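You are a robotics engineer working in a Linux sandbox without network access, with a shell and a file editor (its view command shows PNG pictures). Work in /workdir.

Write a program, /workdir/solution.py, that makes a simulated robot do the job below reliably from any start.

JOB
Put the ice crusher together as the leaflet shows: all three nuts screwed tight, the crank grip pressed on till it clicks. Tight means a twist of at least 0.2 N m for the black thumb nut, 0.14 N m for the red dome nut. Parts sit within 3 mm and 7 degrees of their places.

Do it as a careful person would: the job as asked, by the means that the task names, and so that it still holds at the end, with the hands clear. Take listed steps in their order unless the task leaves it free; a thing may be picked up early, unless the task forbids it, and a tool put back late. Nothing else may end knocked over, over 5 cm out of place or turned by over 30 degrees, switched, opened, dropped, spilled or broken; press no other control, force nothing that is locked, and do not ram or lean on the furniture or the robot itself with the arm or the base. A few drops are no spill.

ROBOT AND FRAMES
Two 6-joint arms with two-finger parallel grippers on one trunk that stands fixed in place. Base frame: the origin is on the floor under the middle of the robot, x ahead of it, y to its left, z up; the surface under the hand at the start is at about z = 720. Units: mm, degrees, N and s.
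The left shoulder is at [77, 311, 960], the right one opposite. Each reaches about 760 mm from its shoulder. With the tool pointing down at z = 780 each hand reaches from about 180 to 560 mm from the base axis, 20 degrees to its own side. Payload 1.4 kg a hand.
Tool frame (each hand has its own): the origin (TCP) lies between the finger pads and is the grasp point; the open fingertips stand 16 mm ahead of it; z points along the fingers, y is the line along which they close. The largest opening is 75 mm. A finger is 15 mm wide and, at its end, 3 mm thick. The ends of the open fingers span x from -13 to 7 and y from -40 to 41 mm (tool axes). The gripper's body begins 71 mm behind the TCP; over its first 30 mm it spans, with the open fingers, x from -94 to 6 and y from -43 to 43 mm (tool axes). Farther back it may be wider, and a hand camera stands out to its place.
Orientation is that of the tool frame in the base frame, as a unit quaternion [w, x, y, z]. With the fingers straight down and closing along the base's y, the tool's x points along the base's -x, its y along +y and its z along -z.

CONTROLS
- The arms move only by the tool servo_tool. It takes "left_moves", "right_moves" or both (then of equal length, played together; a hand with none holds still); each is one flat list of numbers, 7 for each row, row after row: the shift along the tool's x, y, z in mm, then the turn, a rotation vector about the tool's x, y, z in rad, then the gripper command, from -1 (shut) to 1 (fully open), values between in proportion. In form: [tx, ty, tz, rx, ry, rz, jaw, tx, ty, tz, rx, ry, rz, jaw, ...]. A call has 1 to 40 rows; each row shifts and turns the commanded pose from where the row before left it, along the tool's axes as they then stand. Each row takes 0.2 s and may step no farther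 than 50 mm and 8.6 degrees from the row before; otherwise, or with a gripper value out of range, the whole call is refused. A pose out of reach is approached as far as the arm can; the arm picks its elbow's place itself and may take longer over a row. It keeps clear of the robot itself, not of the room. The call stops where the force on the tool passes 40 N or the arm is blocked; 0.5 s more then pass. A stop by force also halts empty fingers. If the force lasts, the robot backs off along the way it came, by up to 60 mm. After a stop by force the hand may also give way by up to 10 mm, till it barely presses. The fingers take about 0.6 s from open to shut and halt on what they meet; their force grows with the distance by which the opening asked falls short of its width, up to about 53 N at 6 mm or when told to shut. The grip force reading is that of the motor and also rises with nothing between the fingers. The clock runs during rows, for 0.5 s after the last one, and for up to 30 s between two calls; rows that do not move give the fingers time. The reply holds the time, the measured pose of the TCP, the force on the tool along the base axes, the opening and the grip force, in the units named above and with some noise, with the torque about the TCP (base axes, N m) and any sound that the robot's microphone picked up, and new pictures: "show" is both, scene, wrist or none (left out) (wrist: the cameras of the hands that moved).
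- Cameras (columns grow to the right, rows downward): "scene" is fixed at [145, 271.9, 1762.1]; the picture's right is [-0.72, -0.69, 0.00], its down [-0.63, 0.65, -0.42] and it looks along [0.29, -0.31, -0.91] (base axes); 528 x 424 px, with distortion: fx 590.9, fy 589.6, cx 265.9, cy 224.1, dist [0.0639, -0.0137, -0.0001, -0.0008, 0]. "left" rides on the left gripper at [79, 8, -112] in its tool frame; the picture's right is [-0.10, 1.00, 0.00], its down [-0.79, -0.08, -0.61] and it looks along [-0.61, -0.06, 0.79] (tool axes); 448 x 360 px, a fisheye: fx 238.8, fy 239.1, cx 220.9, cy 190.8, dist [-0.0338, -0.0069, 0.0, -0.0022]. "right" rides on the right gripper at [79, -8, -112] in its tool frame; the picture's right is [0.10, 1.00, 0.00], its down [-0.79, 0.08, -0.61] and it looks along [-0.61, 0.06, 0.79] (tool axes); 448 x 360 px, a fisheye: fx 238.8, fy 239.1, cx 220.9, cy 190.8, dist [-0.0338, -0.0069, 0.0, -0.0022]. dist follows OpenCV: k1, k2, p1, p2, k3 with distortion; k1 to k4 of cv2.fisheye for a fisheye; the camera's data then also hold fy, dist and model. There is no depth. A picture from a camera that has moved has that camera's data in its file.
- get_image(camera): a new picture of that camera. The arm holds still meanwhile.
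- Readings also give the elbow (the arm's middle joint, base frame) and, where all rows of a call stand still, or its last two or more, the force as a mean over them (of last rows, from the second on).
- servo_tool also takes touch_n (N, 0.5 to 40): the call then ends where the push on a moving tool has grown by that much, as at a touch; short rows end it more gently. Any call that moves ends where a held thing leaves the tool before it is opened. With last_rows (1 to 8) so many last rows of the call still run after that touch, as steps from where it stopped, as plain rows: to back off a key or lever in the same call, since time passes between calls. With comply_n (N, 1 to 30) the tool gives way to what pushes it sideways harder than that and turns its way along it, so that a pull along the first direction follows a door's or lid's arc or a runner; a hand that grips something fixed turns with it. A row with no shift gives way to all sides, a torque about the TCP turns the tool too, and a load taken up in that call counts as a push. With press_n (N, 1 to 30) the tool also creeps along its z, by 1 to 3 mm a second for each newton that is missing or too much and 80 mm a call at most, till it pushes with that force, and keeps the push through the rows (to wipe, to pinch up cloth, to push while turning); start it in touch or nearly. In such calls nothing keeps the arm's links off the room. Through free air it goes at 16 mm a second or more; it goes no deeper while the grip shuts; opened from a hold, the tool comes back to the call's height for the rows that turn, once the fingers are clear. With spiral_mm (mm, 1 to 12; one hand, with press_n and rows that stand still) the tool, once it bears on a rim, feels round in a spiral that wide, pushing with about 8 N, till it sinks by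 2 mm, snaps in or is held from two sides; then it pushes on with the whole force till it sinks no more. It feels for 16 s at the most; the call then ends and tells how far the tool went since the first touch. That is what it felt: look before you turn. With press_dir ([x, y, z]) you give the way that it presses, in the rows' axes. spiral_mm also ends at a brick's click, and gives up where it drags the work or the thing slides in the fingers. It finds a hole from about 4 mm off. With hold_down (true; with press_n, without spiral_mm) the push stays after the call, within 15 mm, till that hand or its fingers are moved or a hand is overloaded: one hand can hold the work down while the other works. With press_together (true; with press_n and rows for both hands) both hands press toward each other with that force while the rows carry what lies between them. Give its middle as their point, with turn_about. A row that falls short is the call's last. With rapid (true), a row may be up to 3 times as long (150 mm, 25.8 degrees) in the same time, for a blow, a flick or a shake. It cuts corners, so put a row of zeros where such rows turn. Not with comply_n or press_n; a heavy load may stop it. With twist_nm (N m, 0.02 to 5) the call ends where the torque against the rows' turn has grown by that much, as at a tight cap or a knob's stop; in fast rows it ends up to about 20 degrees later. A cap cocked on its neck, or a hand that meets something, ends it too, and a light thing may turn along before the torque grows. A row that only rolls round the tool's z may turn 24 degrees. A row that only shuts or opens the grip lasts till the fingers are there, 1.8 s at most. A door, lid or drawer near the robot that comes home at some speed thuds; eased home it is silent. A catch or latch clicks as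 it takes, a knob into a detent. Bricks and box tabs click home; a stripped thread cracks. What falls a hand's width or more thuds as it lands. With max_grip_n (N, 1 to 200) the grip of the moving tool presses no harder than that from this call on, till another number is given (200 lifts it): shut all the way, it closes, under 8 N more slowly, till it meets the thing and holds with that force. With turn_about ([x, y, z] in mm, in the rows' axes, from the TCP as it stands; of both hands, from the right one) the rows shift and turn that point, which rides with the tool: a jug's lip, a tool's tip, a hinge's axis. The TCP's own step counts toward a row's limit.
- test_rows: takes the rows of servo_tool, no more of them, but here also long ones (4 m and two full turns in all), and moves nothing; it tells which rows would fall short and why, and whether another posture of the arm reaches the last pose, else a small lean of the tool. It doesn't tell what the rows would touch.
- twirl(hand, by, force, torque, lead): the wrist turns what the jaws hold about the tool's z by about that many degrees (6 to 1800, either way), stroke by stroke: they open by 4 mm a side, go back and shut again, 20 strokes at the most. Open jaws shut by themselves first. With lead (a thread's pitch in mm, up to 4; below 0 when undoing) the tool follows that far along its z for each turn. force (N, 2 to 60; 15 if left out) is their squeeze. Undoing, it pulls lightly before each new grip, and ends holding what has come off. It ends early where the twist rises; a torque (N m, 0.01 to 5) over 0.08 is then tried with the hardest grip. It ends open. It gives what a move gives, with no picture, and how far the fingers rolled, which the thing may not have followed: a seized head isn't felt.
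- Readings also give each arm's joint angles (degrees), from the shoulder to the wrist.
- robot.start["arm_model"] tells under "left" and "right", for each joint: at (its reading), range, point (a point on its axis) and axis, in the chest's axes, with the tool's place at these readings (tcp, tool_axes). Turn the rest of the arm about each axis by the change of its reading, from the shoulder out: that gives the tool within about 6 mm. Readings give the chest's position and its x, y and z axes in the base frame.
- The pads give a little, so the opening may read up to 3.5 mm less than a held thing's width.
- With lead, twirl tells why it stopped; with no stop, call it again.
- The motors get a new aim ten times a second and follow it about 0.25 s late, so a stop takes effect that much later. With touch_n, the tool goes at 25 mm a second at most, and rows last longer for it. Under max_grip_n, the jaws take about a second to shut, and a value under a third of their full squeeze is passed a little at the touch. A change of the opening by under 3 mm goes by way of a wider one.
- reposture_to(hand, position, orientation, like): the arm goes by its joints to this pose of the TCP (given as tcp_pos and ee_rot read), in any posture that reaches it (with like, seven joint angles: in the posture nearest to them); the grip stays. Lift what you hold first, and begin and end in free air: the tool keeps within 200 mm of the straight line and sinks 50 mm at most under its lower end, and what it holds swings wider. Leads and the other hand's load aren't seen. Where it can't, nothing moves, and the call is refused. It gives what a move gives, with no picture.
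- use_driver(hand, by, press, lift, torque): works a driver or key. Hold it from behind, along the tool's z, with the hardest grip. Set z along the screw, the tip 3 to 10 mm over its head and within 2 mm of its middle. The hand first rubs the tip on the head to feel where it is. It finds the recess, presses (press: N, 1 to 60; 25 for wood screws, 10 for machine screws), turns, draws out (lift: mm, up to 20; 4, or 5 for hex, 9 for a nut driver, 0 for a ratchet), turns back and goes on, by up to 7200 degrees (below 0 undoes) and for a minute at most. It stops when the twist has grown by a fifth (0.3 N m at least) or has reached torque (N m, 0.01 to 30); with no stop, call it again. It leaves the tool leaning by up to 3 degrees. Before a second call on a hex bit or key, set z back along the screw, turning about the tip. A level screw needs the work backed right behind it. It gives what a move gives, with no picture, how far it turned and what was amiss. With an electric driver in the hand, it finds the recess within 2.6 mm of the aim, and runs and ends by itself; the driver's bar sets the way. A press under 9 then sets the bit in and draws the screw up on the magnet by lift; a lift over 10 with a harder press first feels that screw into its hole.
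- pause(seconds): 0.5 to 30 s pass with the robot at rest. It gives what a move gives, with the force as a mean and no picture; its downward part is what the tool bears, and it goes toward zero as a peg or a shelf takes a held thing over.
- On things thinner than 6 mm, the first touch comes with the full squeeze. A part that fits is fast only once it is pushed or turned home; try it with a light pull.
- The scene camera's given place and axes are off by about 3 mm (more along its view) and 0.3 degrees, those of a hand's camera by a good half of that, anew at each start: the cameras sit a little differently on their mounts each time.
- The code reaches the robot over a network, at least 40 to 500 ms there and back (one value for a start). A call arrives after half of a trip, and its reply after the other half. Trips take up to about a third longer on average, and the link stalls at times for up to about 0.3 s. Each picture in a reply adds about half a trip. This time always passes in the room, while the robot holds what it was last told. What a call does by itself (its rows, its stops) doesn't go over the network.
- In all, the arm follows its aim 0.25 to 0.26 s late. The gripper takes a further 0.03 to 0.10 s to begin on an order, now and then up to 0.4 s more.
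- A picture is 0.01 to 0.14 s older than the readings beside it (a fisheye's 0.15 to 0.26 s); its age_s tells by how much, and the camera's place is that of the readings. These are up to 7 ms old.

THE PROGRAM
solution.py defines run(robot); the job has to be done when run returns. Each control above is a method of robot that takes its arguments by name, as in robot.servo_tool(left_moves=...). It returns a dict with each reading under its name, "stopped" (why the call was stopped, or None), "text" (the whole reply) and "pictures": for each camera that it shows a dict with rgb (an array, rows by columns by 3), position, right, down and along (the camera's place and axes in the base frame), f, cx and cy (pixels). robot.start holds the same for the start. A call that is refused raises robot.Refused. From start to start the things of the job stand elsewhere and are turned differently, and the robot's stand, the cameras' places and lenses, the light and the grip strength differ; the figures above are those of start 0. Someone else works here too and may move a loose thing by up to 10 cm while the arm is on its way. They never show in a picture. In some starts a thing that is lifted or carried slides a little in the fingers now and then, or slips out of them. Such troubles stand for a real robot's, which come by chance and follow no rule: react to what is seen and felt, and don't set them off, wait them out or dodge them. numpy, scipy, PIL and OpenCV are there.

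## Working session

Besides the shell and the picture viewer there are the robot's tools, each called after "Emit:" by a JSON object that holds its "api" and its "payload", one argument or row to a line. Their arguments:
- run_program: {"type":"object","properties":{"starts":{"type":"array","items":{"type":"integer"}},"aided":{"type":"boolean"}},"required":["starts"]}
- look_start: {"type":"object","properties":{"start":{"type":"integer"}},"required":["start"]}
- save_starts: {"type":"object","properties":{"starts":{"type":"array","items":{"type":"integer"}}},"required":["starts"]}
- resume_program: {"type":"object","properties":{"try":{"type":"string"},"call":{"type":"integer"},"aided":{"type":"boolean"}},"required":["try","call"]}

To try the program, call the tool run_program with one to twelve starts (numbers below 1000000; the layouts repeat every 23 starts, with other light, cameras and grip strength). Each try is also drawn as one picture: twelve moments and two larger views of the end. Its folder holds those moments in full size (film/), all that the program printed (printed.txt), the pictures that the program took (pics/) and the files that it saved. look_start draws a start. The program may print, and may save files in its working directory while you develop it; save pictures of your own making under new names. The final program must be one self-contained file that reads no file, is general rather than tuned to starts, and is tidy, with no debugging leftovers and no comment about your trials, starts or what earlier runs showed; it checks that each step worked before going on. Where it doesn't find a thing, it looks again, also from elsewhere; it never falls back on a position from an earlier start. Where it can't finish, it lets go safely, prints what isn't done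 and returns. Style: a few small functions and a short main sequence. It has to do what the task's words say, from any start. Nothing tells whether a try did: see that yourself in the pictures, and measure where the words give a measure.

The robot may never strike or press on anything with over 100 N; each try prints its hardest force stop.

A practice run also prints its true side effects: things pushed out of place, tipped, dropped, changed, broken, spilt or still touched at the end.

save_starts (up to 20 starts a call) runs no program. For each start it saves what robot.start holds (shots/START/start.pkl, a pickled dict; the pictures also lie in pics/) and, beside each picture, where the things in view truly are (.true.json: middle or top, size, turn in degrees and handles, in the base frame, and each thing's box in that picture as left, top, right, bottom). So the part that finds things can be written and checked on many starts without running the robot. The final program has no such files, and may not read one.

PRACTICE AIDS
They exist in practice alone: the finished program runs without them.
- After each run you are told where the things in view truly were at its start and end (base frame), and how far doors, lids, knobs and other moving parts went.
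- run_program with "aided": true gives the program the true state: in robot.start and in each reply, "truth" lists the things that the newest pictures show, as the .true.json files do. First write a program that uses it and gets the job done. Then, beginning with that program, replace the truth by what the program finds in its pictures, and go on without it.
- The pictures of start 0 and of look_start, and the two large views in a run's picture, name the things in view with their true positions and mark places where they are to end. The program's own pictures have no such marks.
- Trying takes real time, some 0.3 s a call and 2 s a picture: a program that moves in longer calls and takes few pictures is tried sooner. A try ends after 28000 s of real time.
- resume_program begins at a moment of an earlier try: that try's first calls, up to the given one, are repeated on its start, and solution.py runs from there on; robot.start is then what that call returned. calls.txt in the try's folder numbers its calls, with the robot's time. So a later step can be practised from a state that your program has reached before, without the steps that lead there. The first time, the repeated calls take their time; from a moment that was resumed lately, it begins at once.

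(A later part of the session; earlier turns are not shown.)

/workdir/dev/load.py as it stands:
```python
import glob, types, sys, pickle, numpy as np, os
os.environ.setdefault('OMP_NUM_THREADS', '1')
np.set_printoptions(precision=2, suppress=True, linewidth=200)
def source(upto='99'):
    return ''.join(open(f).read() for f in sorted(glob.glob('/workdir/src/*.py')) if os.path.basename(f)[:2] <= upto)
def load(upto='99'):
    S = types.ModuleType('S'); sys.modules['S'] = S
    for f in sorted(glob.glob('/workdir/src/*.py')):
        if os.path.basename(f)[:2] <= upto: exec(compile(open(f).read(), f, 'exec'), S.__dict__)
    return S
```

View /workdir/tmp/m.png

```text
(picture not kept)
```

```bash
cd /workdir; cmp solution.py tmp/solution_044.py && echo same; python3 - <<'E'
import numpy as np
# stand(x,y,turn), cup, housing, hopper, lid, dome, nut, nut, crank(x,y,turn), grip
D={68:[(482,14,-90),(483,14),(481,13),(482,13),(481,13),(481,13),(482,-64),(482,92),(481,44,89),(482,77)],
69:[(482,13,-90),(482,13),(481,14),(481,12),(480,14),(481,14),(482,-65),(482,91),(482,45,88),(483,78)],
70:[(482,-36,-90),(482,-36),(482,-36),(481,-36),(481,-36),(482,-36),(481,-114),(482,42),(482,-5,89),(482,29)],
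71:[(483,13,-90),(482,13),(482,13),(483,12),(481,12),(482,13),(483,91),(483,-65),(483,-18,-88),(485,-51)],
72:[(457,-366,-135),(456,-367),(455,-366),(455,-366),(455,-366),(455,-366),(512,-311),(401,-421),(433,-386,-138),(408,-409)],
73:[(434,54,-90),(434,54),(433,53),(433,53),(432,52),(433,53),(433,-24),(435,132),(433,83,90),(433,116)],
75:[(457,-367,-135),(456,-366),(456,-367),(457,-368),(456,-367),(456,-367),(401,-422),(512,-312),(433,-388,-137),(409,-411)],
76:[(457,-296,-135),(457,-295),(456,-296),(456,-296),(455,-296),(456,-296),(512,-241),(402,-351),(434,-317,-136),(410,-340)],
77:[(427,-123,49),(427,-122),(427,-122),(427,-123),(426,-122),(427,-122),(376,-182),(478,-64),(447,-100,47),(470,-76)],
78:[(482,-37,-90),(482,-37),(481,-37),(481,-37),(481,-37),(481,-37),(482,41),(482,-115),(482,-69,-88),(483,-102)],
79:[(483,13,-90),(483,13),(482,14),(483,14),(482,14),(482,14),(483,-65),(484,91),(482,-17,-90),(482,-50)]}
u=lambda a:np.array([np.cos(np.radians(a)),np.sin(np.radians(a))])
for k,v in D.items():
    s=np.array(v[0][:2]);a=u(v[0][2]); off=lambda p,r:min(np.linalg.norm(np.array(p[:2])-s-g*r*a) for g in(1,-1))
    print(k,'axis parts %.1f'%max(off(p,0) for p in v[1:6]),'nuts %.1f'%max(off(p,78) for p in v[6:8]),'crank %.1f mm %d deg'%(off(v[8],31),(v[8][2]-v[0][2]+90)%180-90),
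      'grip from pin %.1f'%np.linalg.norm(np.array(v[9])-v[8][:2]-33.3*u(v[8][2])),'grip from stand axis place %.1f'%off(v[9],64))
E
cat dev/tr.py; grep -h "read_crank\|askew" runs/*/dev.txt | tail -30
```

```text
same
68 axis parts 1.4 nuts 0.0 crank 1.4 mm -1 deg grip from pin 0.5 grip from stand axis place 1.0
69 axis parts 2.2 nuts 0.0 crank 1.0 mm -2 deg grip from pin 0.3 grip from stand axis place 1.4
70 axis parts 1.0 nuts 1.0 crank 0.0 mm -1 deg grip from pin 0.9 grip from stand axis place 1.0
71 axis parts 2.2 nuts 0.0 crank 0.0 mm 2 deg grip from pin 0.9 grip from stand axis place 2.0
72 axis parts 2.0 nuts 0.9 crank 2.8 mm -3 deg grip from pin 0.8 grip from stand axis place 4.4
73 axis parts 2.8 nuts 1.0 crank 2.2 mm 0 deg grip from pin 0.3 grip from stand axis place 2.2
75 axis parts 1.4 nuts 0.9 crank 2.3 mm -2 deg grip from pin 0.5 grip from stand axis place 3.0
76 axis parts 2.0 nuts 0.2 crank 1.4 mm -1 deg grip from pin 0.1 grip from stand axis place 2.1
77 axis parts 1.4 nuts 0.2 crank 0.5 mm -2 deg grip from pin 0.5 grip from stand axis place 1.6
78 axis parts 1.0 nuts 0.0 crank 1.0 mm 2 deg grip from pin 0.3 grip from stand axis place 1.4
79 axis parts 1.4 nuts 1.0 crank 1.4 mm 0 deg grip from pin 0.3 grip from stand axis place 1.4
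"""wraps the program's functions with terse logging"""
from harness import *
import functools
def truth_for(b,p):
    for e in b.robot.log[::-1]:
        if e['call']=='get_image':
            c=moved(p.T,np.array([29.5*(p.name=='crank'),0,MID[p.name]])); ts=[t for t in e['rep'].get('truth') or [] if NAMES.get(t['name'])==p.name]
            if not ts: return None,None
            t=min(ts,key=lambda t:np.linalg.norm(t['centre']-c)); return t,c-t['centre']
def f1(v): return '['+' '.join('%.1f'%x for x in np.ravel(v))+']'
def wrap_(owner,name,before=None,after=None):
    f=getattr(owner,name)
    @functools.wraps(f)
    def g(*a,**k):
        if before: before(*a,**k)
        r=f(*a,**k)
        if after: after(r,*a,**k)
        return r
    setattr(owner,name,g)
def now(b): return 'c%d t%.0f'%(b.robot.n,max(a.reply['time_s'] for a in b.arms))
def after_look(v,b,arm,*subs):
    who=sys._getframe(2).f_code.co_name
    if who=='watch': who=sys._getframe(3).f_code.co_name+'<'+sys._getframe(4).f_code.co_name
    s='  look %s %s %s'%(now(b),who,arm.side[0])
    if subs:
        p=subs[-1]; t,e=truth_for(b,p); ray=unit(p.T[:3,3]-v.camera.T[:3,3])
        s+=' %s sup %.2f d%s'%(p.name,support([v],p),f1(to_twist(inv(p.belief)@p.local)))
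        if t: s+=' err%s tilt %d/%.0f'%(f1(e),t['tilt'],tilt_of(p.T))+(' yaw %.0f'%wrap(heading(p.T[:2,0])-t['yaw'],180) if p.name in('housing','hopper','crank') else '')
        if len(subs)>1: st=b.part('stand'); s+=' st %.2f'%support([v],*[x for x in b.parts if st in x.chain()]); t,e=truth_for(b,st); s+=f1(e[:2]) if t else ''
    print(s)
    b.robot.log[-1]['state']=dict(n=b.robot.n,who=who,cam=v.camera.T,hand=arm.hand.T,width=arm.width,side=arm.side,board=b.board.T,parts=[(p.name,p.T,bool(b.holder(p))) for p in b.known],sub=b.known.index(subs[-1]) if subs and subs[-1] in b.known else None)
wrap_(S.Bench,'look',None,after_look)
def after_send(r,arm,*a,**k):
    x=[l[:110] for l in extra(arm.reply) if 'mean force' not in l and 'stops so far' not in l and 'torque grew' not in l]
    if x: print('  !',sys._getframe(2).f_code.co_name,'c%d'%arm.robot.n,*x)
wrap_(S.Arm,'send',None,after_send)
wrap_(S,'take',lambda b,arm,p,G: print(' take',p.name,now(b),arm.side,'pitch %.0f'%(180-tilt_of(G)),'at',f1(p.T[:3,3]),'q',arm.model.joints_for(p.T@G).round()),lambda r,b,arm,p,G: print('  width',arm.width))
wrap_(S.Fitting,'approach',None,lambda r,f: print('  q',f.arm.q.round()))
def true_crank(arm,f):
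    T={NAMES.get(t['name']):t for t in arm.reply.get('truth') or []}
    if f.part.name!='crank' or 'crank' not in T or 'rotor' not in T: return ''
    c,r=T['crank'],T['rotor']; return ' T z%d tilt %d ph %d rot %d'%(c['centre'][2],c['tilt'],wrap(c['yaw']-r['yaw'],60),r['yaw'])
def after_hex(r,b,seat):
    t,e=truth_for(b,seat.parent); print('  hexagon',now(b),t and 'err %.0f'%wrap(heading(seat.parent.T[:2,0])-t['yaw'],60))
wrap_(S,'read_hexagon',None,after_hex)
def after_lean(tag):
    def g(r,arm,*a):
        f=sys._getframe(2).f_locals.get('self')
        if isinstance(f,S.Fitting):
            way=unit(unit((f.part.T-arm.camera.T)[:3,3]*[1,1,0])+spin(2,arm.q[0])[:3,0]); m=-f.misses()@np.array([way,np.cross(UP,way)]).T
            print('   %s c%d %s rise %.1f h %.1f'%(sys._getframe(2).f_code.co_name+tag,arm.robot.n,f1(m),f.rise()-f.entry,forward(arm.q)[2,3]-f.rim)+true_crank(arm,f))
    return g
wrap_(S.Arm,'lean',None,after_lean(''))
wrap_(S.Arm,'rub',None,after_lean(''))
wrap_(S.Fitting,'scan',None,lambda r,f,*a: print('   ->',r,a))
wrap_(S.Fitting,'swing',None,lambda r,f,L: print('   swing to %.0f'%heading(f.part.T[:2,0])+true_crank(f.arm,f)))
wrap_(S.Fitting,'lower',None,lambda r,f: print('   lowered %.1f'%f.rise()+true_crank(f.arm,f)))
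def after_bear(r,arm,push):
    f=sys._getframe(2).f_locals.get('fitting')
    if f: print('   bear',push,f1(f.misses()),'F',arm.force if hasattr(arm,'force') else arm.reply[arm.side+'_contact_force'])
wrap_(S.Arm,'bear',None,after_bear)
wrap_(S.Screwing,'reach',lambda s: print('  screw',s.arm.side,'pitch %.0f'%(180-tilt_of(s.pinch)),s.first,s.last))
wrap_(S.Screwing,'stroke',None,lambda r,s: print('   stroke',r,'M %.2f w %.1f'%(s.arm.twist,s.arm.width)))
def after_wring(r,s): print('   wring',r,now(s.bench),[e['rep'][s.arm.side+'_moment'][2] for e in s.bench.robot.log[-14:] if e['call']=='servo_tool'])
wrap_(S.Screwing,'wring',None,after_wring)
def before_install(b,name,x):
    k=list(STEPS).index((name,x)); print('==',k,name,now(b),'cpu %.0f'%time.process_time()); b.results=None; checkpoint(b,k); b.robot.save()
wrap_(S,'install',before_install)
def all_truth(b):
    out={}
    for e in b.robot.log:
        for t in e['rep'].get('truth') or []:
            if t['name'] in NAMES: out.setdefault(NAMES[t['name']],[]).append(t)
    return out
SC={}
def after_verify(r,b,*a): b.results.append(r)
wrap_(S,'verify',None,after_verify)
def after_detect(r,b,views,p):
    if sys._getframe(2).f_code.co_name=='survey' and r: SC[p.name]=min(SC.get(p.name,9),max([f.support for f in b.results]+[0])); return
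    print(' detect',p.name,r,now(b),f1(p.T[:3,3]),'tilt %.0f'%tilt_of(p.T),'best %.2f'%max([f.support for f in b.results]+[0]))
wrap_(S,'detect',lambda b,*a: setattr(b,'results',[]),after_detect)
def after_survey(r,b):
    T=all_truth(b); s=' survey '+now(b)
    for p in b.parts:
        c=moved(p.T,np.array([29.5*(p.name=='crank'),0,MID[p.name]])); t=min(T.get(p.name,[])[::-1],key=lambda t:np.linalg.norm(t['centre']-c),default=None)
        s+=' %s %s'%(p.name,'LOST' if p not in b.known else '?' if not t else '%.0f'%np.linalg.norm(t['centre']-c)+(' (tilt %.0f/%.0f)'%(t['tilt'],tilt_of(p.T)))*bool(t['tilt']>3 or tilt_of(p.T)>3))
    print(s); print('  scores',' '.join('%s %.2f'%x for x in SC.items()))
wrap_(S,'survey',None,after_survey)
wrap_(S,'set_down',lambda b,arm,T: print(' set_down',arm.load.name,now(b),f1(T[:3,3]),'pitch %.0f'%(180-tilt_of(T))))
wrap_(S,'drag',lambda b,st,berth: print(' drag',now(b),f1(st.T[:2,3]),'%.0f'%heading(st.T[:2,0]),'to',f1(berth[:2,3]),'%.0f'%heading(berth[:2,0])))
def after_haul(r,arm,P): print('  hauled c%d left'%arm.robot.n,f1((P[-1]-arm.hand.T)[:3,3]),'of %.0f'%np.linalg.norm((P[-1]-P[0])[:3,3]),[(round(np.linalg.norm(e['rep'][arm.side+'_contact_force'])),*[t['tilt'] for t in e['rep'].get('truth') or [] if t['name']=='crusher stand']) for e in arm.robot.log[-9:] if e['call']=='servo_tool'])
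wrap_(S.Arm,'haul',None,after_haul)
wrap_(S,'rake',lambda b,p: print(' rake',p.name,now(b),f1(p.T[:3,3])))
wrap_(S,'search',lambda b,p: print(' search',p.name,now(b)))
def whole(robot,cap=4500,screw=True):
    robot=begin(robot); robot.cap=cap
    if not screw: noscrew()
    try: S.run(robot)
    except Capped: print('Stopped: CAP')
    except Exception:
        import traceback; traceback.print_exc(file=sys.stdout); raise
    finally: robot.save()
def noscrew():
    real=S.Screwing.run
    S.Screwing.run=lambda s: real(s) if s.nut.name=='dome' else print('  (no screwing)',s.arm.side,'pitch %.0f'%(180-tilt_of(s.pinch)),s.first,s.last)
def onward(robot,run,k,call,upto=12,cap=4500,screw=True):
    robot=begin(robot,call); b=restore(robot,run,k); robot.cap=cap
    if not screw: noscrew()
    try:
        for step in STEPS[k:upto]: S.install(b,*step)
        print('done')
    except Setback as e: print('Stopped',e)
    except Capped: print('Stopped: CAP'); return
    except Exception:
        import traceback; traceback.print_exc(file=sys.stdout); raise
    finally: robot.save()
    S.stand_clear(b); robot.save()
def after_shoot(v,b,arm): b.robot.log[-1]['shot']=dict(q=arm.q,hand=arm.hand.T,info=arm.hand.info,mount=arm.camera.local,width=arm.width,side=arm.side)
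wrap_(S.Bench,'shoot',None,after_shoot)
def port(old,robot):
    """a new Bench from an old checkpoint"""
    st=robot.start; robot.start=pickle.load(open('/workdir/shots/23/start.pkl','rb')); b=S.Bench(robot); robot.start=st; b.board.put(old.board.T,None,S.FLAT); m={}
    for a,o in zip(b.arms,old.arms): a.model=o.model; a.camera.local=o.camera.local; a.friction=o.friction; a.command=o.command; a.jaw=o.jaw; a.read(robot.start); m[o.hand]=a.hand
    for p in old.parts: m[p]=Body(p.name,SHAPES[p.name]); b.parts.append(m[p])
    for p in old.parts:
        if p.parent is None: m[p].put(p.T,None,S.FLAT)
        elif p.parent.name=='hand': m[p].put(p.local,m[p.parent],S.IN_HAND); b.holder(m[p]).load=m[p]
    for p in old.parts:
        if p.parent is not None and p.parent.name=='stand':
            k=S.KINDS[p.name]; base=b.part(k.base); L=inv(base.T)@b.part('stand').T@p.belief; m[p].put(shift(L[0,3]*(p.name=='nut'),0,k.seat)@spin(2,heading(L[:2,0])),base,S.SEATED)
    return b
  look c932 t2102 read_crank<align r crank sup 0.40 d[0.2 0.1 0.2 -0.1 -0.2 0.1] err[0.4 -1.6 0.4] tilt 2/2 yaw 1 st 0.56[1.2 -0.0]
  look c855 t1856 read_crank<mount r crank sup 0.26 d[0.1 0.1 0.0 -0.0 0.1 -0.9] err[3.2 -1.0 -1.1] tilt 2/4 yaw -2 st 0.47[1.1 0.3]
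  look c860 t1869 read_crank<mount l crank sup 0.31 d[0.1 0.0 -0.1 -0.0 0.1 -0.4] err[2.0 -3.3 0.3] tilt 2/2 yaw 1 st 0.46[1.2 -0.6]
  look c920 t1986 read_crank<align r crank sup 0.35 d[0.2 -0.1 0.3 -0.1 -0.1 -0.1] err[2.0 -1.6 0.4] tilt 2/2 yaw 1 st 0.51[1.1 -0.5]
  look c946 t2035 read_crank<align r crank sup 0.22 d[0.1 0.1 0.1 -0.1 -0.2 0.7] err[1.2 -1.8 0.3] tilt 2/2 yaw 2 st 0.50[0.9 -0.2]
  look c958 t2301 read_crank<mount l crank sup 0.41 d[0.1 0.2 -0.2 -0.1 0.0 -2.8] err[0.4 -1.2 -1.4] tilt 2/4 yaw -2 st 0.54[-1.0 -1.0]
  look c1002 t2394 read_crank<align l crank sup 0.39 d[0.5 0.2 -0.3 -0.1 0.4 -0.4] err[-0.1 -1.8 -0.9] tilt 2/3 yaw -1 st 0.56[-0.9 -1.5]
  look c953 t2227 read_crank<mount r crank sup 0.42 d[-0.0 -0.0 -0.0 0.1 -0.0 -7.9] err[2.3 -1.3 -1.1] tilt 2/4 yaw 2 st 0.49[0.6 -1.1]
  look c981 t2281 read_crank<align l crank sup 0.47 d[0.1 -0.0 0.0 0.1 -0.0 0.5] err[1.6 -2.0 -0.3] tilt 2/3 yaw 1 st 0.54[0.6 -1.4]
  look c1001 t2325 read_crank<align l crank sup 0.46 d[0.1 -0.1 0.0 0.1 -0.1 -0.5] err[2.2 -2.0 -0.3] tilt 2/3 yaw 0 st 0.55[0.6 -1.3]
  look c1398 t3178 read_crank<mount r crank sup 0.42 d[0.1 0.0 0.2 -0.0 -0.2 -2.7] err[15.2 16.6 -0.8] tilt 2/4 yaw 1 st 0.41[14.7 16.2]
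  look c1426 t3228 read_crank<align r crank sup 0.29 d[-0.1 0.1 -0.1 0.0 0.1 0.3] err[16.1 16.6 -0.5] tilt 2/2 yaw 1 st 0.41[15.2 16.7]
  look c1454 t3280 read_crank<align r crank sup 0.31 d[-0.0 -0.0 -0.1 0.0 0.1 -0.4] err[16.0 16.2 -0.4] tilt 2/3 yaw 1 st 0.40[15.6 16.5]
  look c868 t2069 read_crank<mount l crank sup 0.44 d[-0.0 -0.0 -0.1 0.1 0.0 -0.6] err[3.6 -0.4 -1.4] tilt 2/4 yaw 3 st 0.49[0.5 0.3]
  look c903 t2143 read_crank<align l crank sup 0.45 d[0.1 -0.1 -0.0 0.2 -0.0 0.4] err[2.2 -0.1 -0.4] tilt 2/3 yaw 0 st 0.48[0.7 0.1]
  look c922 t2184 read_crank<align l crank sup 0.40 d[0.1 -0.0 -0.0 0.1 -0.0 -0.3] err[1.7 -0.6 -0.4] tilt 2/3 yaw 1 st 0.47[0.6 -0.0]
  look c1065 t2188 read_crank<mount r crank sup 0.04 d[-0.0 0.0 -0.0 -0.0 0.0 7.6] err[8.6 -1.5 -1.4] tilt 2/5 yaw -19 st 0.40[-4.9 -2.7]
  look c1096 t2245 read_crank<align l crank sup 0.36 d[0.3 0.3 -0.3 -0.1 0.2 -1.1] err[-0.6 -2.4 -0.8] tilt 2/3 yaw -0 st 0.51[-4.3 -2.7]
  look c1111 t2268 read_crank<align l crank sup 0.31 d[0.2 0.2 -0.2 -0.1 0.0 -0.2] err[-1.5 -2.9 -0.5] tilt 2/3 yaw -0 st 0.52[-4.1 -2.2]
  look c915 t1978 read_crank<mount r crank sup 0.41 d[0.2 0.1 -0.1 -0.1 -0.1 9.8] err[4.1 1.8 -1.2] tilt 2/4 yaw -1 st 0.55[2.2 2.2]
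  look c946 t2040 read_crank<align r crank sup 0.48 d[0.3 0.1 0.1 -0.1 -0.2 1.3] err[2.3 -0.1 0.2] tilt 2/2 yaw 2 st 0.59[2.2 1.8]
  look c966 t2081 read_crank<align r crank sup 0.45 d[0.2 0.1 0.2 -0.1 -0.2 1.5] err[2.0 0.0 0.1] tilt 2/2 yaw 2 st 0.59[2.1 1.6]
  look c905 t1966 read_crank<mount r crank sup 0.34 d[0.1 0.2 -0.2 -0.1 0.1 23.4] err[4.7 -2.4 -1.4] tilt 2/4 yaw -4 st 0.42[1.4 -2.3]
  look c936 t2020 read_crank<align r crank sup 0.32 d[0.2 0.1 -0.0 -0.1 -0.1 0.6] err[3.1 -3.0 -0.2] tilt 2/2 yaw -1 st 0.44[1.3 -2.7]
  look c955 t2059 read_crank<align r crank sup 0.26 d[0.2 0.1 0.1 -0.1 -0.1 1.2] err[2.9 -4.1 -0.1] tilt 2/2 yaw -2 st 0.45[1.2 -2.5]
  look c981 t2309 read_crank<mount l crank sup 0.53 d[0.2 -0.1 0.2 0.0 -0.3 -4.0] err[1.1 -4.0 -0.6] tilt 2/4 yaw 1 st 0.60[1.8 -4.3]
  look c1014 t2378 read_crank<align r crank sup 0.41 d[0.3 -0.0 -0.1 0.1 0.1 0.1] err[1.7 -2.6 -0.4] tilt 2/3 yaw -0 st 0.59[1.5 -4.0]
  look c1035 t2413 read_crank<align r crank sup 0.38 d[0.1 -0.1 -0.1 0.1 -0.0 0.1] err[1.1 -2.9 -0.3] tilt 2/2 yaw 0 st 0.56[1.4 -3.6]
  look c918 t1964 read_crank<mount l crank sup 0.49 d[-0.1 0.2 -0.2 -0.1 -0.1 6.0] err[3.5 -1.8 -1.2] tilt 2/4 yaw -0 st 0.58[1.4 -1.2]
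  look c1000 t2130 read_crank<align l crank sup 0.40 d[0.2 0.1 -0.1 -0.1 0.2 -0.1] err[1.8 -1.0 -0.4] tilt 2/2 yaw 0 st 0.59[1.5 -0.9]
```

View /workdir/runs/044_start72/film.png

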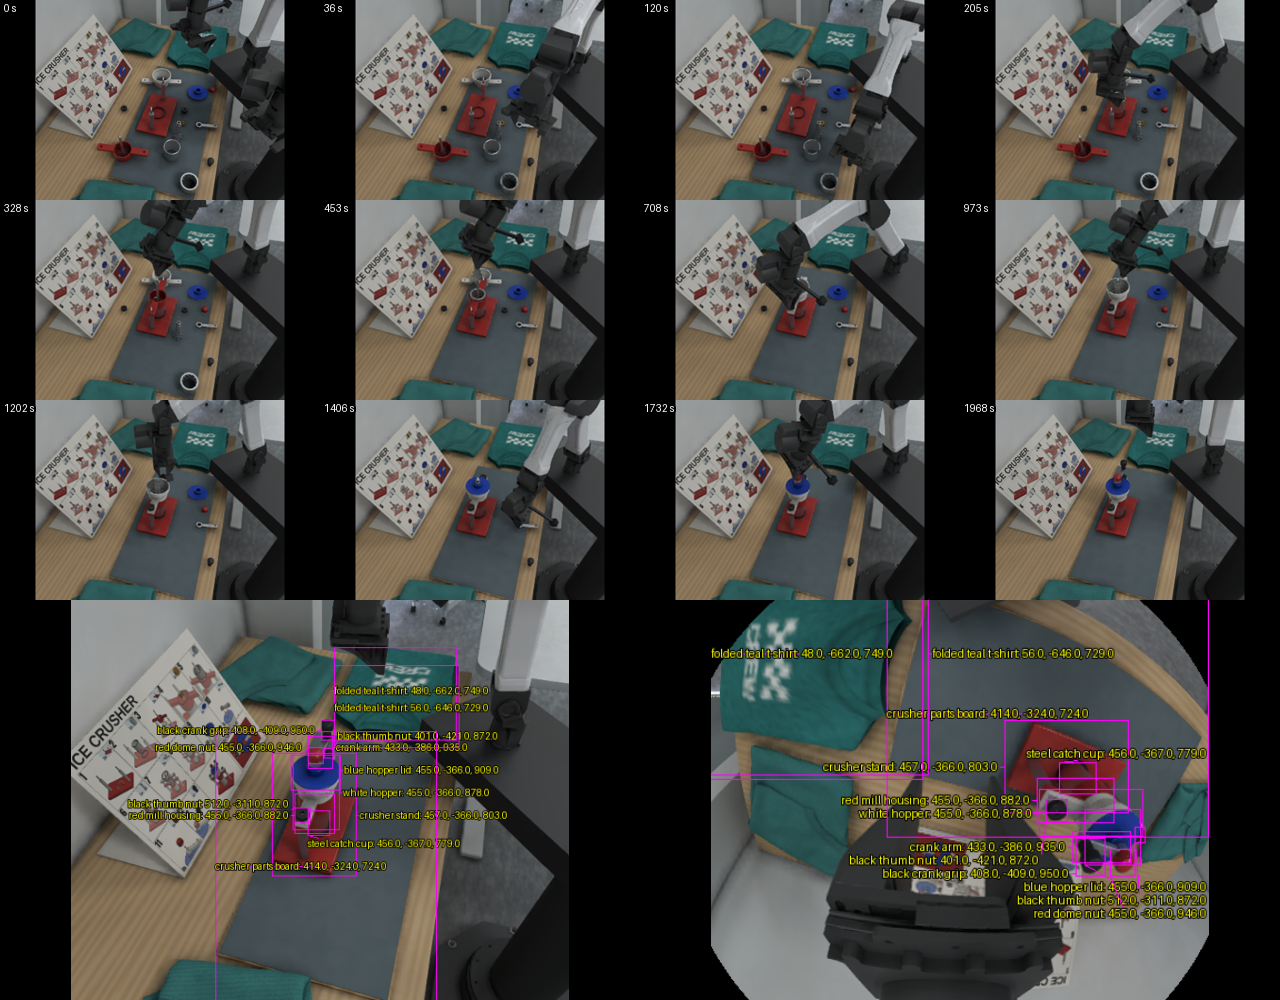

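```bash
cd /workdir && cat dev/harness.py; grep -l "read_crank<align" runs/*/dev.txt | tr '\n' ' '; ls runs/041_*/ | head -40; grep -H "== 11" runs/04*/dev.txt
```

```text
import sys, pickle, time, json, os
sys.path.insert(0,'/workdir/dev')
from load import *
S=load(); globals().update({k:v for k,v in S.__dict__.items() if not k.startswith('__')})
class Capped(BaseException): pass
class Logged:
    def __init__(s,robot): s.r=robot; s.log=[]; s.start=robot.start; s.Refused=robot.Refused; s.n=0; s.cap=1e9
    def __getattr__(s,name):
        f=getattr(s.r,name)
        def g(**kw):
            t=time.time(); rep=f(**kw); s.n+=1; lean=dict(rep)
            if name=='get_image': lean['pictures']={c:{k:v for k,v in p.items() if k!='rgb'} for c,p in rep['pictures'].items()}; lean['text']=''
            s.log.append(dict(call=name,n=s.n,kw={k:v for k,v in kw.items() if 'moves' not in k},rep=lean,real=time.time()-t))
            if rep.get('time_s',0)>s.cap: raise Capped()
            return rep
        return g
    def save(s): pickle.dump(s.log,open('log.pkl','wb'))
def extra(rep):
    skip = ('tcp_pos', 'ee_rot', 'contact_force', 'moment', 'width', 'grip_force', 'joint angles', 'elbow', 'chest', 'joints allow', 'time_s', 'truth')
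    return [l for l in rep['text'].split('\n') if not any(k in l.split(':')[0] for k in skip)]
import viz
NAMES={'crusher stand':'stand','steel catch cup':'cup','red mill housing':'housing','brass bush':'bush','toothed ring':'ring','toothed rotor':'rotor','white hopper':'hopper','blue hopper lid':'lid','crank arm':'crank','black thumb nut':'nut','red dome nut':'dome','black crank grip':'grip','crusher parts board':'board'}
MID=dict(stand=73.5,cup=34,housing=63,bush=6,ring=19.5,rotor=49,hopper=25,lid=12,crank=11,nut=7.5,dome=10,grip=17,board=4.5)
def truth_of(n):
    out=[]
    for k in range(n%23,40,23):
        for c in ('scene','left','right'):
            for t in json.load(open(f'/workdir/shots/{k}/pics/000_{c}.true.json'))['things']:
                if t['name'] in NAMES and not any(o['name']==t['name'] and np.allclose(o['centre'],t['centre'],atol=3) for o in out): out.append(t)
    return out
def true_pose(t):
    g=NAMES[t['name']]; return shift(*t['centre'])@spin(2,t['yaw'])@shift(-29.5*(g=='crank'),0,-MID[g])
def from_truth(bench,n=0):
    for t in truth_of(n):
        g=NAMES[t['name']]; T=true_pose(t); T[2,3]=720 if abs(T[2,3]-720)<2 else 729 if abs(T[2,3]-729)<2 else T[2,3]
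        if g=='crank' and n==0: T=pickle.load(open('/workdir/tmp/hands0.pkl','rb'))['crank']
        if g=='board': bench.board.put(T,None,FLAT)
        else: next(p for p in bench.parts if p.name==g and p.info is None).put(T,None,FLAT)
def part(bench,name,k=0): return [p for p in bench.parts if p.name==name][k]
def checkpoint(bench,name,**more):
    r=bench.robot
    for o in [bench]+bench.arms: o.robot=None
    pickle.dump((bench,more),open(f'ck_{name}.pkl','wb'))
    for o in [bench]+bench.arms: o.robot=r
def restore(robot,run,name):
    bench,more=pickle.load(open(f'/workdir/runs/{run}/ck_{name}.pkl','rb'))
    for p in bench.parts:
        for k in ('SEATED','FLAT','LEANING','SWIVELS'):
            if p.info is not None and np.array_equal(p.info,getattr(S,k)): p.info=getattr(S,k)
    for o in [bench]+bench.arms: o.robot=robot
    bench.more=more
    return bench
def snap(view,name,bodies=None):
    os.makedirs('ov',exist_ok=True); cv2.imwrite(f'ov/{name}.png',viz.draw(S,view,bodies,2,text=name))
def begin(robot,n=0):
    import builtins; f=open('dev.txt','w',1); sys.stdout=f; r=Logged(robot); r.n=n; return r
def tell(a,tag):
    print('%-10s t %.1f'%(tag,a.reply['time_s']),'p',a.hand.T[:3,3].round(1),'lead',(a.command-a.q).round(1),'F',a.force,'w',a.width,a.reply[a.side+'_grip_force'],a.reply['stopped'] or '',*extra(a.reply))
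def truth_rel(rep,*names):
    T=rep.get('truth') or []
    for t in T:
        if NAMES.get(t['name']) in names: print('   truth',NAMES[t['name']],t['centre'],'yaw',t['yaw'],'tilt',t['tilt'],t['foot_top_z'])
runs/035_start23/dev.txt runs/035_start24/dev.txt runs/035_start27/dev.txt runs/035_start28/dev.txt runs/035_start31/dev.txt runs/035_start32/dev.txt runs/035_start34/dev.txt runs/035_start35/dev.txt runs/035_start37/dev.txt runs/035_start39/dev.txt runs/035_start45/dev.txt pics
```

```bash
cd /workdir && cat src/20_parts.py src/30_vision.py
```

```text
# ---------------------------------------------------------------- the parts, each with its foot at the origin

TABLE, BOARD, PLATE = 720, 729, 744.5   # heights
STUD, PIN = 78.2, 62.4                  # from the shaft to a stud and to the crank's pin
SIDES = (-1, 1)


def hole(radius, top, at=(0, 0)):
    return tube('hole', 0, radius, top - 1, top + .05, at)


def bore(radius, top=1):
    """A hole that shows from below too."""
    return tube('hole', 0, radius, -.05, top + .05)


def wings(look, low, high):
    return [solid for s in SIDES for solid in (box(look, (32 * s, 91.3 * s), (-12, 12), (low, high)),
                                               hole(3.3, high, (s * STUD, 0)))]


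def post(x):
    return [tube('steel', 0, 9, 13, 111.7, (x, 0)), tube('steel', 0, 2.8, 111.7, 133, (x, 0)),
            tube('thread', 0, 2.8, 133, 146.5, (x, 0))]


SHAPES = {
    'board': [box('mat', (-298, 298), (-147.5, 147.5), (0, 9))],
    'leaflet': [Hull('paper', [(x, y, z) for x in (-210, 210) for y, z in ((-96, 0), (38, 265), (60, 0))])],
    'stand': [box('red', (-99.3, 99.3), (-59.3, 59.3), (0, 14.5)), tube('black', 27, 29.5, 14.5, 21.6),
              *post(-STUD), *post(STUD)],
    'cup': [Lathe('steel', [(0, 0), (25, 0), (28.9, 68.3), (25.7, 68.3), (22, 3), (0, 3)]), hole(22, 3)],
    'housing': [tube('red', 29.8, 34.1, 0, 33.8), tube('red', 0, 10, 0, 6), box('red', (-31, 31), (-4, 4), (0, 5.5)),
                tube('steel', 0, 4, 6, 116), tube('thread', 0, 3, 116, 125.5), *wings('red', 22, 33.8)],
    'bush': [tube('brass', 0, 10, 0, 11.7), bore(4, 11.7)],
    'ring': [tube('steel', 23.3, 29.4, 0, 39)],
    'rotor': [Lathe('dull', [(0, 0), (16, 0), (16, 20), (9.5, 27), (9.6, 86), (0, 86)]), tube('steel', 0, 9.6, 86, 87.5),
              tube('steel', 0, 7.3, 87.5, 97.7), bore(4.1, 97.7)],
    'hopper': [Lathe('white', [(30.3, 0), (34, 0), (34, 11.2), (42.7, 35.4), (42.7, 49.5), (39, 49.5), (39, 35.4),
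                               (30.3, 11.2), (30.3, 0)]), *wings('white', 0, 11.2)],
    'lid': [Lathe('blue', [(0, 0), (38, 0), (38, 4.7), (44, 4.7), (44, 8.6), (16.8, 8.6), (16.8, 23.7), (0, 23.7)]),
            hole(10.3, 23.7)],
    'crank': [tube('steel', 0, 12.4, 0, 9.8), prism('hole', 6, 13.2, (8.8, 9.85), phase=30),
              box('steel', (10, 70.8), (-6.5, 6.5), (0, 9)), tube('steel', 0, 2.6, 9, 21, (PIN, 0))],
    'nut': [tube('black', 0, 7.4, 0, 4), tube('black', 0, 12.5, 4, 14.6), bore(3.1, 14.6)],
    'dome': [Lathe('red', [(0, 0), (12.2, 0), (12.2, 14.8), (8.1, 18.3), (0, 20)]), bore(3.1)],
    'grip': [Lathe('black', [(0, 0), (7.4, 0), (7.4, 11), (11.1, 19.3), (11.1, 31), (6, 33.3), (0, 33.8)])],
}

# weight; the pinch's width, its distance from the axis and heights for the fingertips; the part beneath and the seat's
# height on it; heights over that seat at which the part first touches, clears all and is let go; and the share of its
# edges that must show when it is seated.
Kind = collections.namedtuple('Kind', 'weight width aside tips base seat entry clear release shows')
KINDS = {
    'stand': Kind(0, 18, 0, (45, 70), None, 0, 0, 0, 0, 0),
    'cup': Kind(1.3, 57, 0, (48,), 'stand', 16, 5.6, 8, 0, .33),
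    'housing': Kind(2.9, 8, 0, (62, 78), 'stand', 90, 34.5, 35, 0, .24),
    'bush': Kind(.3, 20, 0, (1.5,), 'housing', 6, 120, 120, 52, .15),
    'ring': Kind(2.7, 59, 0, (26,), 'housing', 3.5, 30.5, 122, 12, .25),
    'rotor': Kind(2.6, 19, 0, (42, 58), 'housing', 18, 108, 108, 0, .17),
    'hopper': Kind(.8, 4, 41, (38,), 'stand', 124, 22.5, 92, 0, .42),
    'nut': Kind(.2, 25, 0, (2.5,), 'stand', 135.5, 11.3, 12, 6, .28),
    'lid': Kind(.5, 33.5, 0, (11,), 'rotor', 60, 22.8, 48, 0, .27),
    'crank': Kind(.6, 22.5, 0, (1,), 'rotor', 88, 9.7, 20, 0, .24),
    'dome': Kind(.2, 24.4, 0, (2.5,), 'housing', 116.5, 9.3, 10, 6.3, .22),
    'grip': Kind(.1, 22, 0, (16,), 'crank', 10.5, 11.3, 12, 0, .3),
}

WINGED = ('board', 'stand', 'housing', 'hopper', 'crank')           # the others are round

# The leaflet's order, with each seat's place along the part beneath.
STEPS = (('cup', 0), ('housing', 0), ('bush', 0), ('ring', 0), ('rotor', 0), ('hopper', 0), ('nut', -STUD), ('nut', STUD),
         ('lid', 0), ('crank', 0), ('dome', 0), ('grip', PIN))


def finger(s):
    """The three convex pieces of a finger whose pad lies at y = 0."""
    tip = [(6.8, 0, 13.7), (6.8, 2.3, 13.7), (.4, 0, 15.8), (.4, 2.3, 15.8), (-8, 0, 12)]
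    waist = [(-28.7, .4, -14), (-28.7, 2.4, -14), (6.8, 0, -12.8), (6.8, 7.2, -12.8)]
    knee = [(-44, 1.8, -31), (-44, 6, -31), (-44, 1.8, -70), (-44, 24.3, -70), (-44, 20, -51.6)]
    front = [(8.7, 21, -51.6), (8.7, 24.3, -70), (8.7, 2, -70)]
    heel = [(-94, 2, -57), (-94, 2, -70), (-94, 20, -70), (-94, 20, -60)]
    return [Hull('hand', np.array(c) * [1, s, 1]) for c in (tip + waist, waist + knee + front, knee + heel)]


def hand_body(s):
    """Palm, motors and camera of the left (1) or right (-1) hand."""
    camera = [(x, 8 * s + y, z) for y in (-12, 12) for x, z in ((70, -119), (88, -105), (102, -123), (84, -138))]
    return [box('hand', (-96, 8), (-46, 46), (-86, -63)), prism('hand', 8, 64, (-170, -86), (-44, 0)),
            box('hand', (-14, 85), (8 * s - 5, 8 * s + 5), (-138, -124)), Hull('hand', camera)]


# ---------------------------------------------------------------- fitting models to pictures

# Each material's log of red over green, of blue over green and of brightness; and their spreads.
TINTS = {'mat': (-.11, .05, 4.5, .035, .035, .25), 'wood': (.17, -.27, 4.9, .045, .05, .35),
         'red': (.9, -.03, 4.1, .25, .1, .5), 'blue': (-.5, .85, 4.2, .3, .25, .5),
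         'brass': (.2, -.75, 4.2, .12, .22, .4), 'white': (0, -.02, 5.2, .04, .04, .2),
         'black': (0, 0, 3.7, .09, .11, .28), 'steel': (.04, -.02, 4.6, .11, .1, .35)}
TINTS['dull'] = TINTS['steel']


def materials(rgb):
    """For each material a map of the log of its likelihood."""
    r, g, b = np.log(rgb + 10).transpose(2, 0, 1)
    tint = np.dstack([r - g, b - g, np.maximum((r + g + b) / 3, 3.5)])
    like = {look: np.exp(-.5 * (((tint - t[:3]) / t[3:]) ** 2).sum(2)) for look, t in TINTS.items()}
    rival = {look: .1 + 2 * (like['mat'] + like['wood']) * (look not in ('mat', 'wood')) for look in TINTS}
    return {look: np.float32(np.log(like[look] / (like[look] + rival[look]) + .05)) for look in TINTS}


def camera_pose(picture):
    u, _, v = np.linalg.svd(np.c_[picture['right'], picture['down'], picture['along']])
    return pose(picture['position'], u @ v)


class View:
    """A hand camera's picture, the Body that took it and the bodies that may be seen in it."""

    def __init__(self, picture, camera, bodies=()):
        self.camera, self.bodies = camera, list(bodies)
        self.focal, self.centre = np.array([picture['f'], picture['fy']]), np.array([picture['cx'], picture['cy']])
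        self.dist, rgb = np.array(picture['dist'][:4]), np.asarray(picture['rgb'], np.float32)
        lit = ndimage.binary_fill_holes(cv2.blur(rgb.max(2), (3, 3)) > 9)
        self.usable = cv2.erode(np.uint8(lit), np.ones((7, 7)), borderValue=0) > 0
        self.rgb = rgb * np.float32(90 / np.median(rgb.mean(2)[self.usable]))
        self.soft = cv2.GaussianBlur(self.rgb, (0, 0), 1.2)

    def bend(self, a):
        """The fisheye lens: from the angle off its axis to the picture's radius."""
        return a * np.polyval([*self.dist[::-1], 1], np.minimum(a, 1.3) ** 2)

    def project(self, points):
        X = moved(inv(self.camera.T), points)
        r = np.hypot(X[..., 0], X[..., 1]) + 1e-9
        return X[..., :2] * (self.bend(np.arctan2(r, X[..., 2])) / r)[..., None] * self.focal + self.centre

    def rays(self, pixels):
        xy = (pixels - self.centre) / self.focal
        a = r = np.linalg.norm(xy, axis=-1, keepdims=True) + 1e-9
        for _ in range(6):
            a = a * r / self.bend(a)
        return np.concatenate([xy / r * np.sin(a), np.cos(a)], -1) @ self.camera.T[:3, :3].T

    def holds(self, pixels):
        return lookup(np.float32(self.usable), pixels) > .5

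    def covered(self, bodies, margin):
        """The pixels that these bodies cover, or come so near to."""
        pixels = np.indices(self.usable.shape)[::-1, 1::3, 1::3].transpose(1, 2, 0)
        hit = cast(bodies, self.camera.T[:3, 3], self.rays(pixels.reshape(-1, 2)))[1] >= 0
        hit = cv2.resize(np.uint8(hit).reshape(pixels.shape[:2]), self.usable.shape[::-1])
        return ndimage.maximum_filter(hit, 2 * margin + 1) > 0

    def freeze(self, arm, chest):
        """Makes the view independent of the hand's later moves, and blanks out the robot; its fingers tell what grey is."""
        grey = np.median(self.rgb[self.usable & self.covered(arm.fingers, 0)], axis=0)
        self.materials = materials(cv2.GaussianBlur(self.rgb, (0, 0), .7) * grey.mean() / grey)
        self.usable &= ~self.covered([*arm.fingers, arm.palm, chest], 6)
        self.camera = Body('camera', local=arm.camera.local, parent=copy.copy(arm.hand))
        return self

    def slopes(self, points):
        """Pixels per mm of each point's shift along the base axes."""
        return (self.project(points[:, None] + .01 * np.eye(3)) - self.project(points)[:, None]).swapaxes(1, 2) / .01


def lookup(image, pixels):
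    """The image's values at pixels of any shape."""
    flat = np.float32(pixels).reshape(-1, 2)
    if not len(flat):
        return np.zeros(pixels.shape[:-1] + image.shape[2:])
    padded = np.pad(flat, ((0, -len(flat) % 512), (0, 0))).reshape(-1, 512, 2)
    values = cv2.remap(image, padded, None, cv2.INTER_LINEAR).reshape(-1, *image.shape[2:])
    return values[:len(flat)].reshape(pixels.shape[:-1] + image.shape[2:])


class Outline:
    """The points of some bodies at which a view should show a step in colour."""

    def __init__(self, view, bodies, gap=3.5):
        self.view, self.bodies = view, bodies
        eye, points, tangents, owner = view.camera.T[:3, 3], [], [], []
        for i, body in enumerate(bodies):
            T = body.T
            spacing = gap * max(np.linalg.norm(moved(T, body.middle) - eye), 110) / view.focal[0]
            for solid in body.solids:
                p, t = solid.edges(moved(inv(T), eye), spacing)
                points.append(moved(T, p))
                tangents.append(t @ T[:3, :3].T)
                owner.append(np.full(len(p), i))
        points, tangents, owner = np.vstack(points), np.vstack(tangents), np.concatenate(owner)
        pixels = view.project(points)
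        inside = view.holds(pixels)
        points, tangents, owner, pixels = points[inside], tangents[inside], owner[inside], pixels[inside]
        normals = unit(view.project(points + .1 * tangents) - pixels)[:, ::-1] * [1, -1]
        scene = list(bodies) + [b for b in view.bodies if b not in bodies]
        depth, index, colour = cast(scene, eye, view.rays(np.vstack([pixels + .5 * normals, pixels - .5 * normals])))
        n, reach = len(points), np.linalg.norm(points - eye, axis=1)
        gone = depth.reshape(2, n) - reach
        touches = (index.reshape(2, n) == owner) & (gone < 8)
        hidden = (gone < -np.where(index.reshape(2, n) == owner, 7, 1.5)).any(0)
        keep = touches.any(0) & ~hidden & (np.linalg.norm(colour[:n] - colour[n:], axis=1) > 18)
        self.points, self.pixels, self.normals, self.owner = points[keep], pixels[keep], normals[keep], owner[keep]
        self.colours = colour.reshape(2, n, 3)[:, keep]
        self.local = self.points.copy()
        for i, body in enumerate(bodies):
            self.local[self.owner == i] = moved(inv(body.T), self.points[self.owner == i])

    def search(self, reach):
        """Finds the steps in colour of the expected kind within reach pixels across each point."""
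        s = np.arange(-reach - 1.5, reach + 1.6, .5)
        line = self.pixels[:, None] + s[:, None] * self.normals[:, None]
        aside = self.normals[:, None, ::-1] * [1, -1]
        rgb = sum(lookup(self.view.rgb, line + k * aside) for k in (-1, 0, 1)) / 3
        rise, step = (rgb[:, 4:] - rgb[:, :-4]), (self.colours[0] - self.colours[1])[:, None]
        along = (rise * unit(step)).sum(2)
        astray = np.sqrt(np.maximum((rise ** 2).sum(2) - along ** 2, 0))
        before, peak, after = along[:, :-2], along[:, 1:-1], along[:, 2:]
        worth = np.clip((peak - .6 * astray[:, 1:-1] - 3) / (.3 * np.linalg.norm(step, axis=2) + 8), 0, 1)
        worth *= (peak > before) & (peak >= after) & self.view.holds(line[:, 3:-3])
        offset = s[3:-3] + .25 * (before - after) / np.minimum(before - 2 * peak + after, -1e-6) * (worth > 0)
        best = np.argsort(-worth * np.exp(-.5 * (offset / reach) ** 2), axis=1)[:, :4]
        self.worth, self.offset = np.take_along_axis(worth, best, 1), np.take_along_axis(offset, best, 1)
        return self

    def misfit(self, sigma):
        """For each point: how far the edge lies across it (pixels), and how sure that is."""
        for i, body in enumerate(self.bodies):
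            self.points[self.owner == i] = moved(body.T, self.local[self.owner == i])
        gap = self.offset - ((self.view.project(self.points) - self.pixels) * self.normals).sum(1, keepdims=True)
        weight = self.worth * np.exp(-.5 * (gap / sigma) ** 2)
        total = weight.sum(1)
        return (weight * gap).sum(1) / (total + 1e-9), total / (total + .25) * self.worth.max(1, initial=0)

    def flow(self, free):
        """Pixels that each point moves for each mm and degree of each free body's pose."""
        slope = self.view.slopes(self.points)
        J, seer = np.zeros((len(slope), 2, 6 * len(free))), self.view.camera.chain()
        for k, body in enumerate(free):
            sign = np.array([body in b.chain() for b in self.bodies])[self.owner] - 1. * (body in seer)
            if sign.any():
                T = body.T
                lever = np.cross(self.points[:, None] - T[:3, 3], slope) * DEG
                J[..., 6 * k:6 * k + 6] = sign[:, None, None] * np.dstack([slope @ T[:3, :3], lever @ T[:3, :3]])
        return J

    def likeness(self, pixels, pick=slice(None)):
        """How well the picture shows the picked points' steps in colour at other pixels (0 to 1), coarsely."""
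        rise = lookup(self.view.soft, pixels + 2 * self.normals[pick]) - lookup(self.view.soft, pixels - 2 * self.normals[pick])
        step = np.float32(self.colours[0, pick] - self.colours[1, pick])
        along = np.einsum('...ij,ij->...i', rise, unit(step))
        astray = np.sqrt(np.maximum(np.einsum('...j,...j->...', rise, rise) - along ** 2, 0))
        return np.clip((along - .6 * astray) / (.5 * np.linalg.norm(step, axis=1) + 10), 0, 1)


def sweep(views, body, targets=None):
    """Tries poses all over a body's prior and leaves it at the best: the start for a fit from far off."""
    outlines = [Outline(v, [b for b in v.bodies if b.solids and (targets is None or b in targets)], 5) for v in views]
    spread = np.linalg.cholesky(np.linalg.inv(body.info))
    picks = [slice(0, None, len(o.points) // 300 + 1) for o in outlines]
    flows = [o.flow([body])[pick] @ spread for o, pick in zip(outlines, picks)]
    stack = np.vstack(flows).reshape(-1, 6)
    if len(stack) < 20:
        return
    _, sizes, ways = np.linalg.svd(stack / np.sqrt(len(stack) / 2), full_matrices=False)
    steps = [np.linspace(-2.7, 2.7, 2 * int(min(size * 1.1, 10)) + 1) * (size * 1.1 >= 1) for size in sizes[:4]]
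    tries = np.array(list(itertools.product(*steps)))
    tries = tries[np.linalg.norm(tries, axis=1) < 3.2] @ ways[:4]
    score = sum(o.likeness(o.pixels[pick] + np.einsum('nij,kj->kni', flow, tries), pick).sum(1)
                for o, pick, flow in zip(outlines, picks, flows))
    body.local = body.local @ from_twist(spread @ tries[np.argmax(score * (1 - .015 * (tries ** 2).sum(1)))])


def fit(views, free, targets=None, reaches=(6, 3)):
    """Moves the free bodies till the targets' outlines lie on the pictures' edges; gives the information gained."""
    for reach in reaches:
        seen = [(v, [b for b in v.bodies if b.solids and (targets is None or b in targets)]) for v in views]
        outlines = [Outline(view, bodies).search(reach) for view, bodies in seen if bodies]
        slopes = [np.einsum('ni,nij->nj', o.normals, o.flow(free)) for o in outlines]
        for sigma in np.geomspace(reach / 2, max(reach / 5, .7), 6):
            H, g = np.zeros((6 * len(free),) * 2), np.zeros(6 * len(free))
            for outline, J in zip(outlines, slopes):
                gap, weight = outline.misfit(sigma)
                weight = weight / (1 + .3 * sigma ** 2)
                H, g = H + J.T * weight @ J, g + J.T @ (weight * gap)
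            gained = H.copy()
            for k, body in enumerate(free):
                own = slice(6 * k, 6 * k + 6)
                H[own, own] += body.info
                g[own] -= body.info @ to_twist(inv(body.belief) @ body.local)
            for body, step in zip(free, np.linalg.solve(H, g).reshape(-1, 6)):
                body.local = body.local @ from_twist(step)
    return gained


def evidence(views, *bodies):
    """For each point of the bodies' expected edges: how surely a view shows it."""
    return np.concatenate([Outline(view, bodies).search(2).misfit(.8)[1] for view in views] + [[]])


def support(views, *bodies):
    """The share of the bodies' expected edges that the views show; a few points count for little."""
    sure = evidence(views, *bodies)
    return sure.sum() / (.8 * len(sure) + 5)
```

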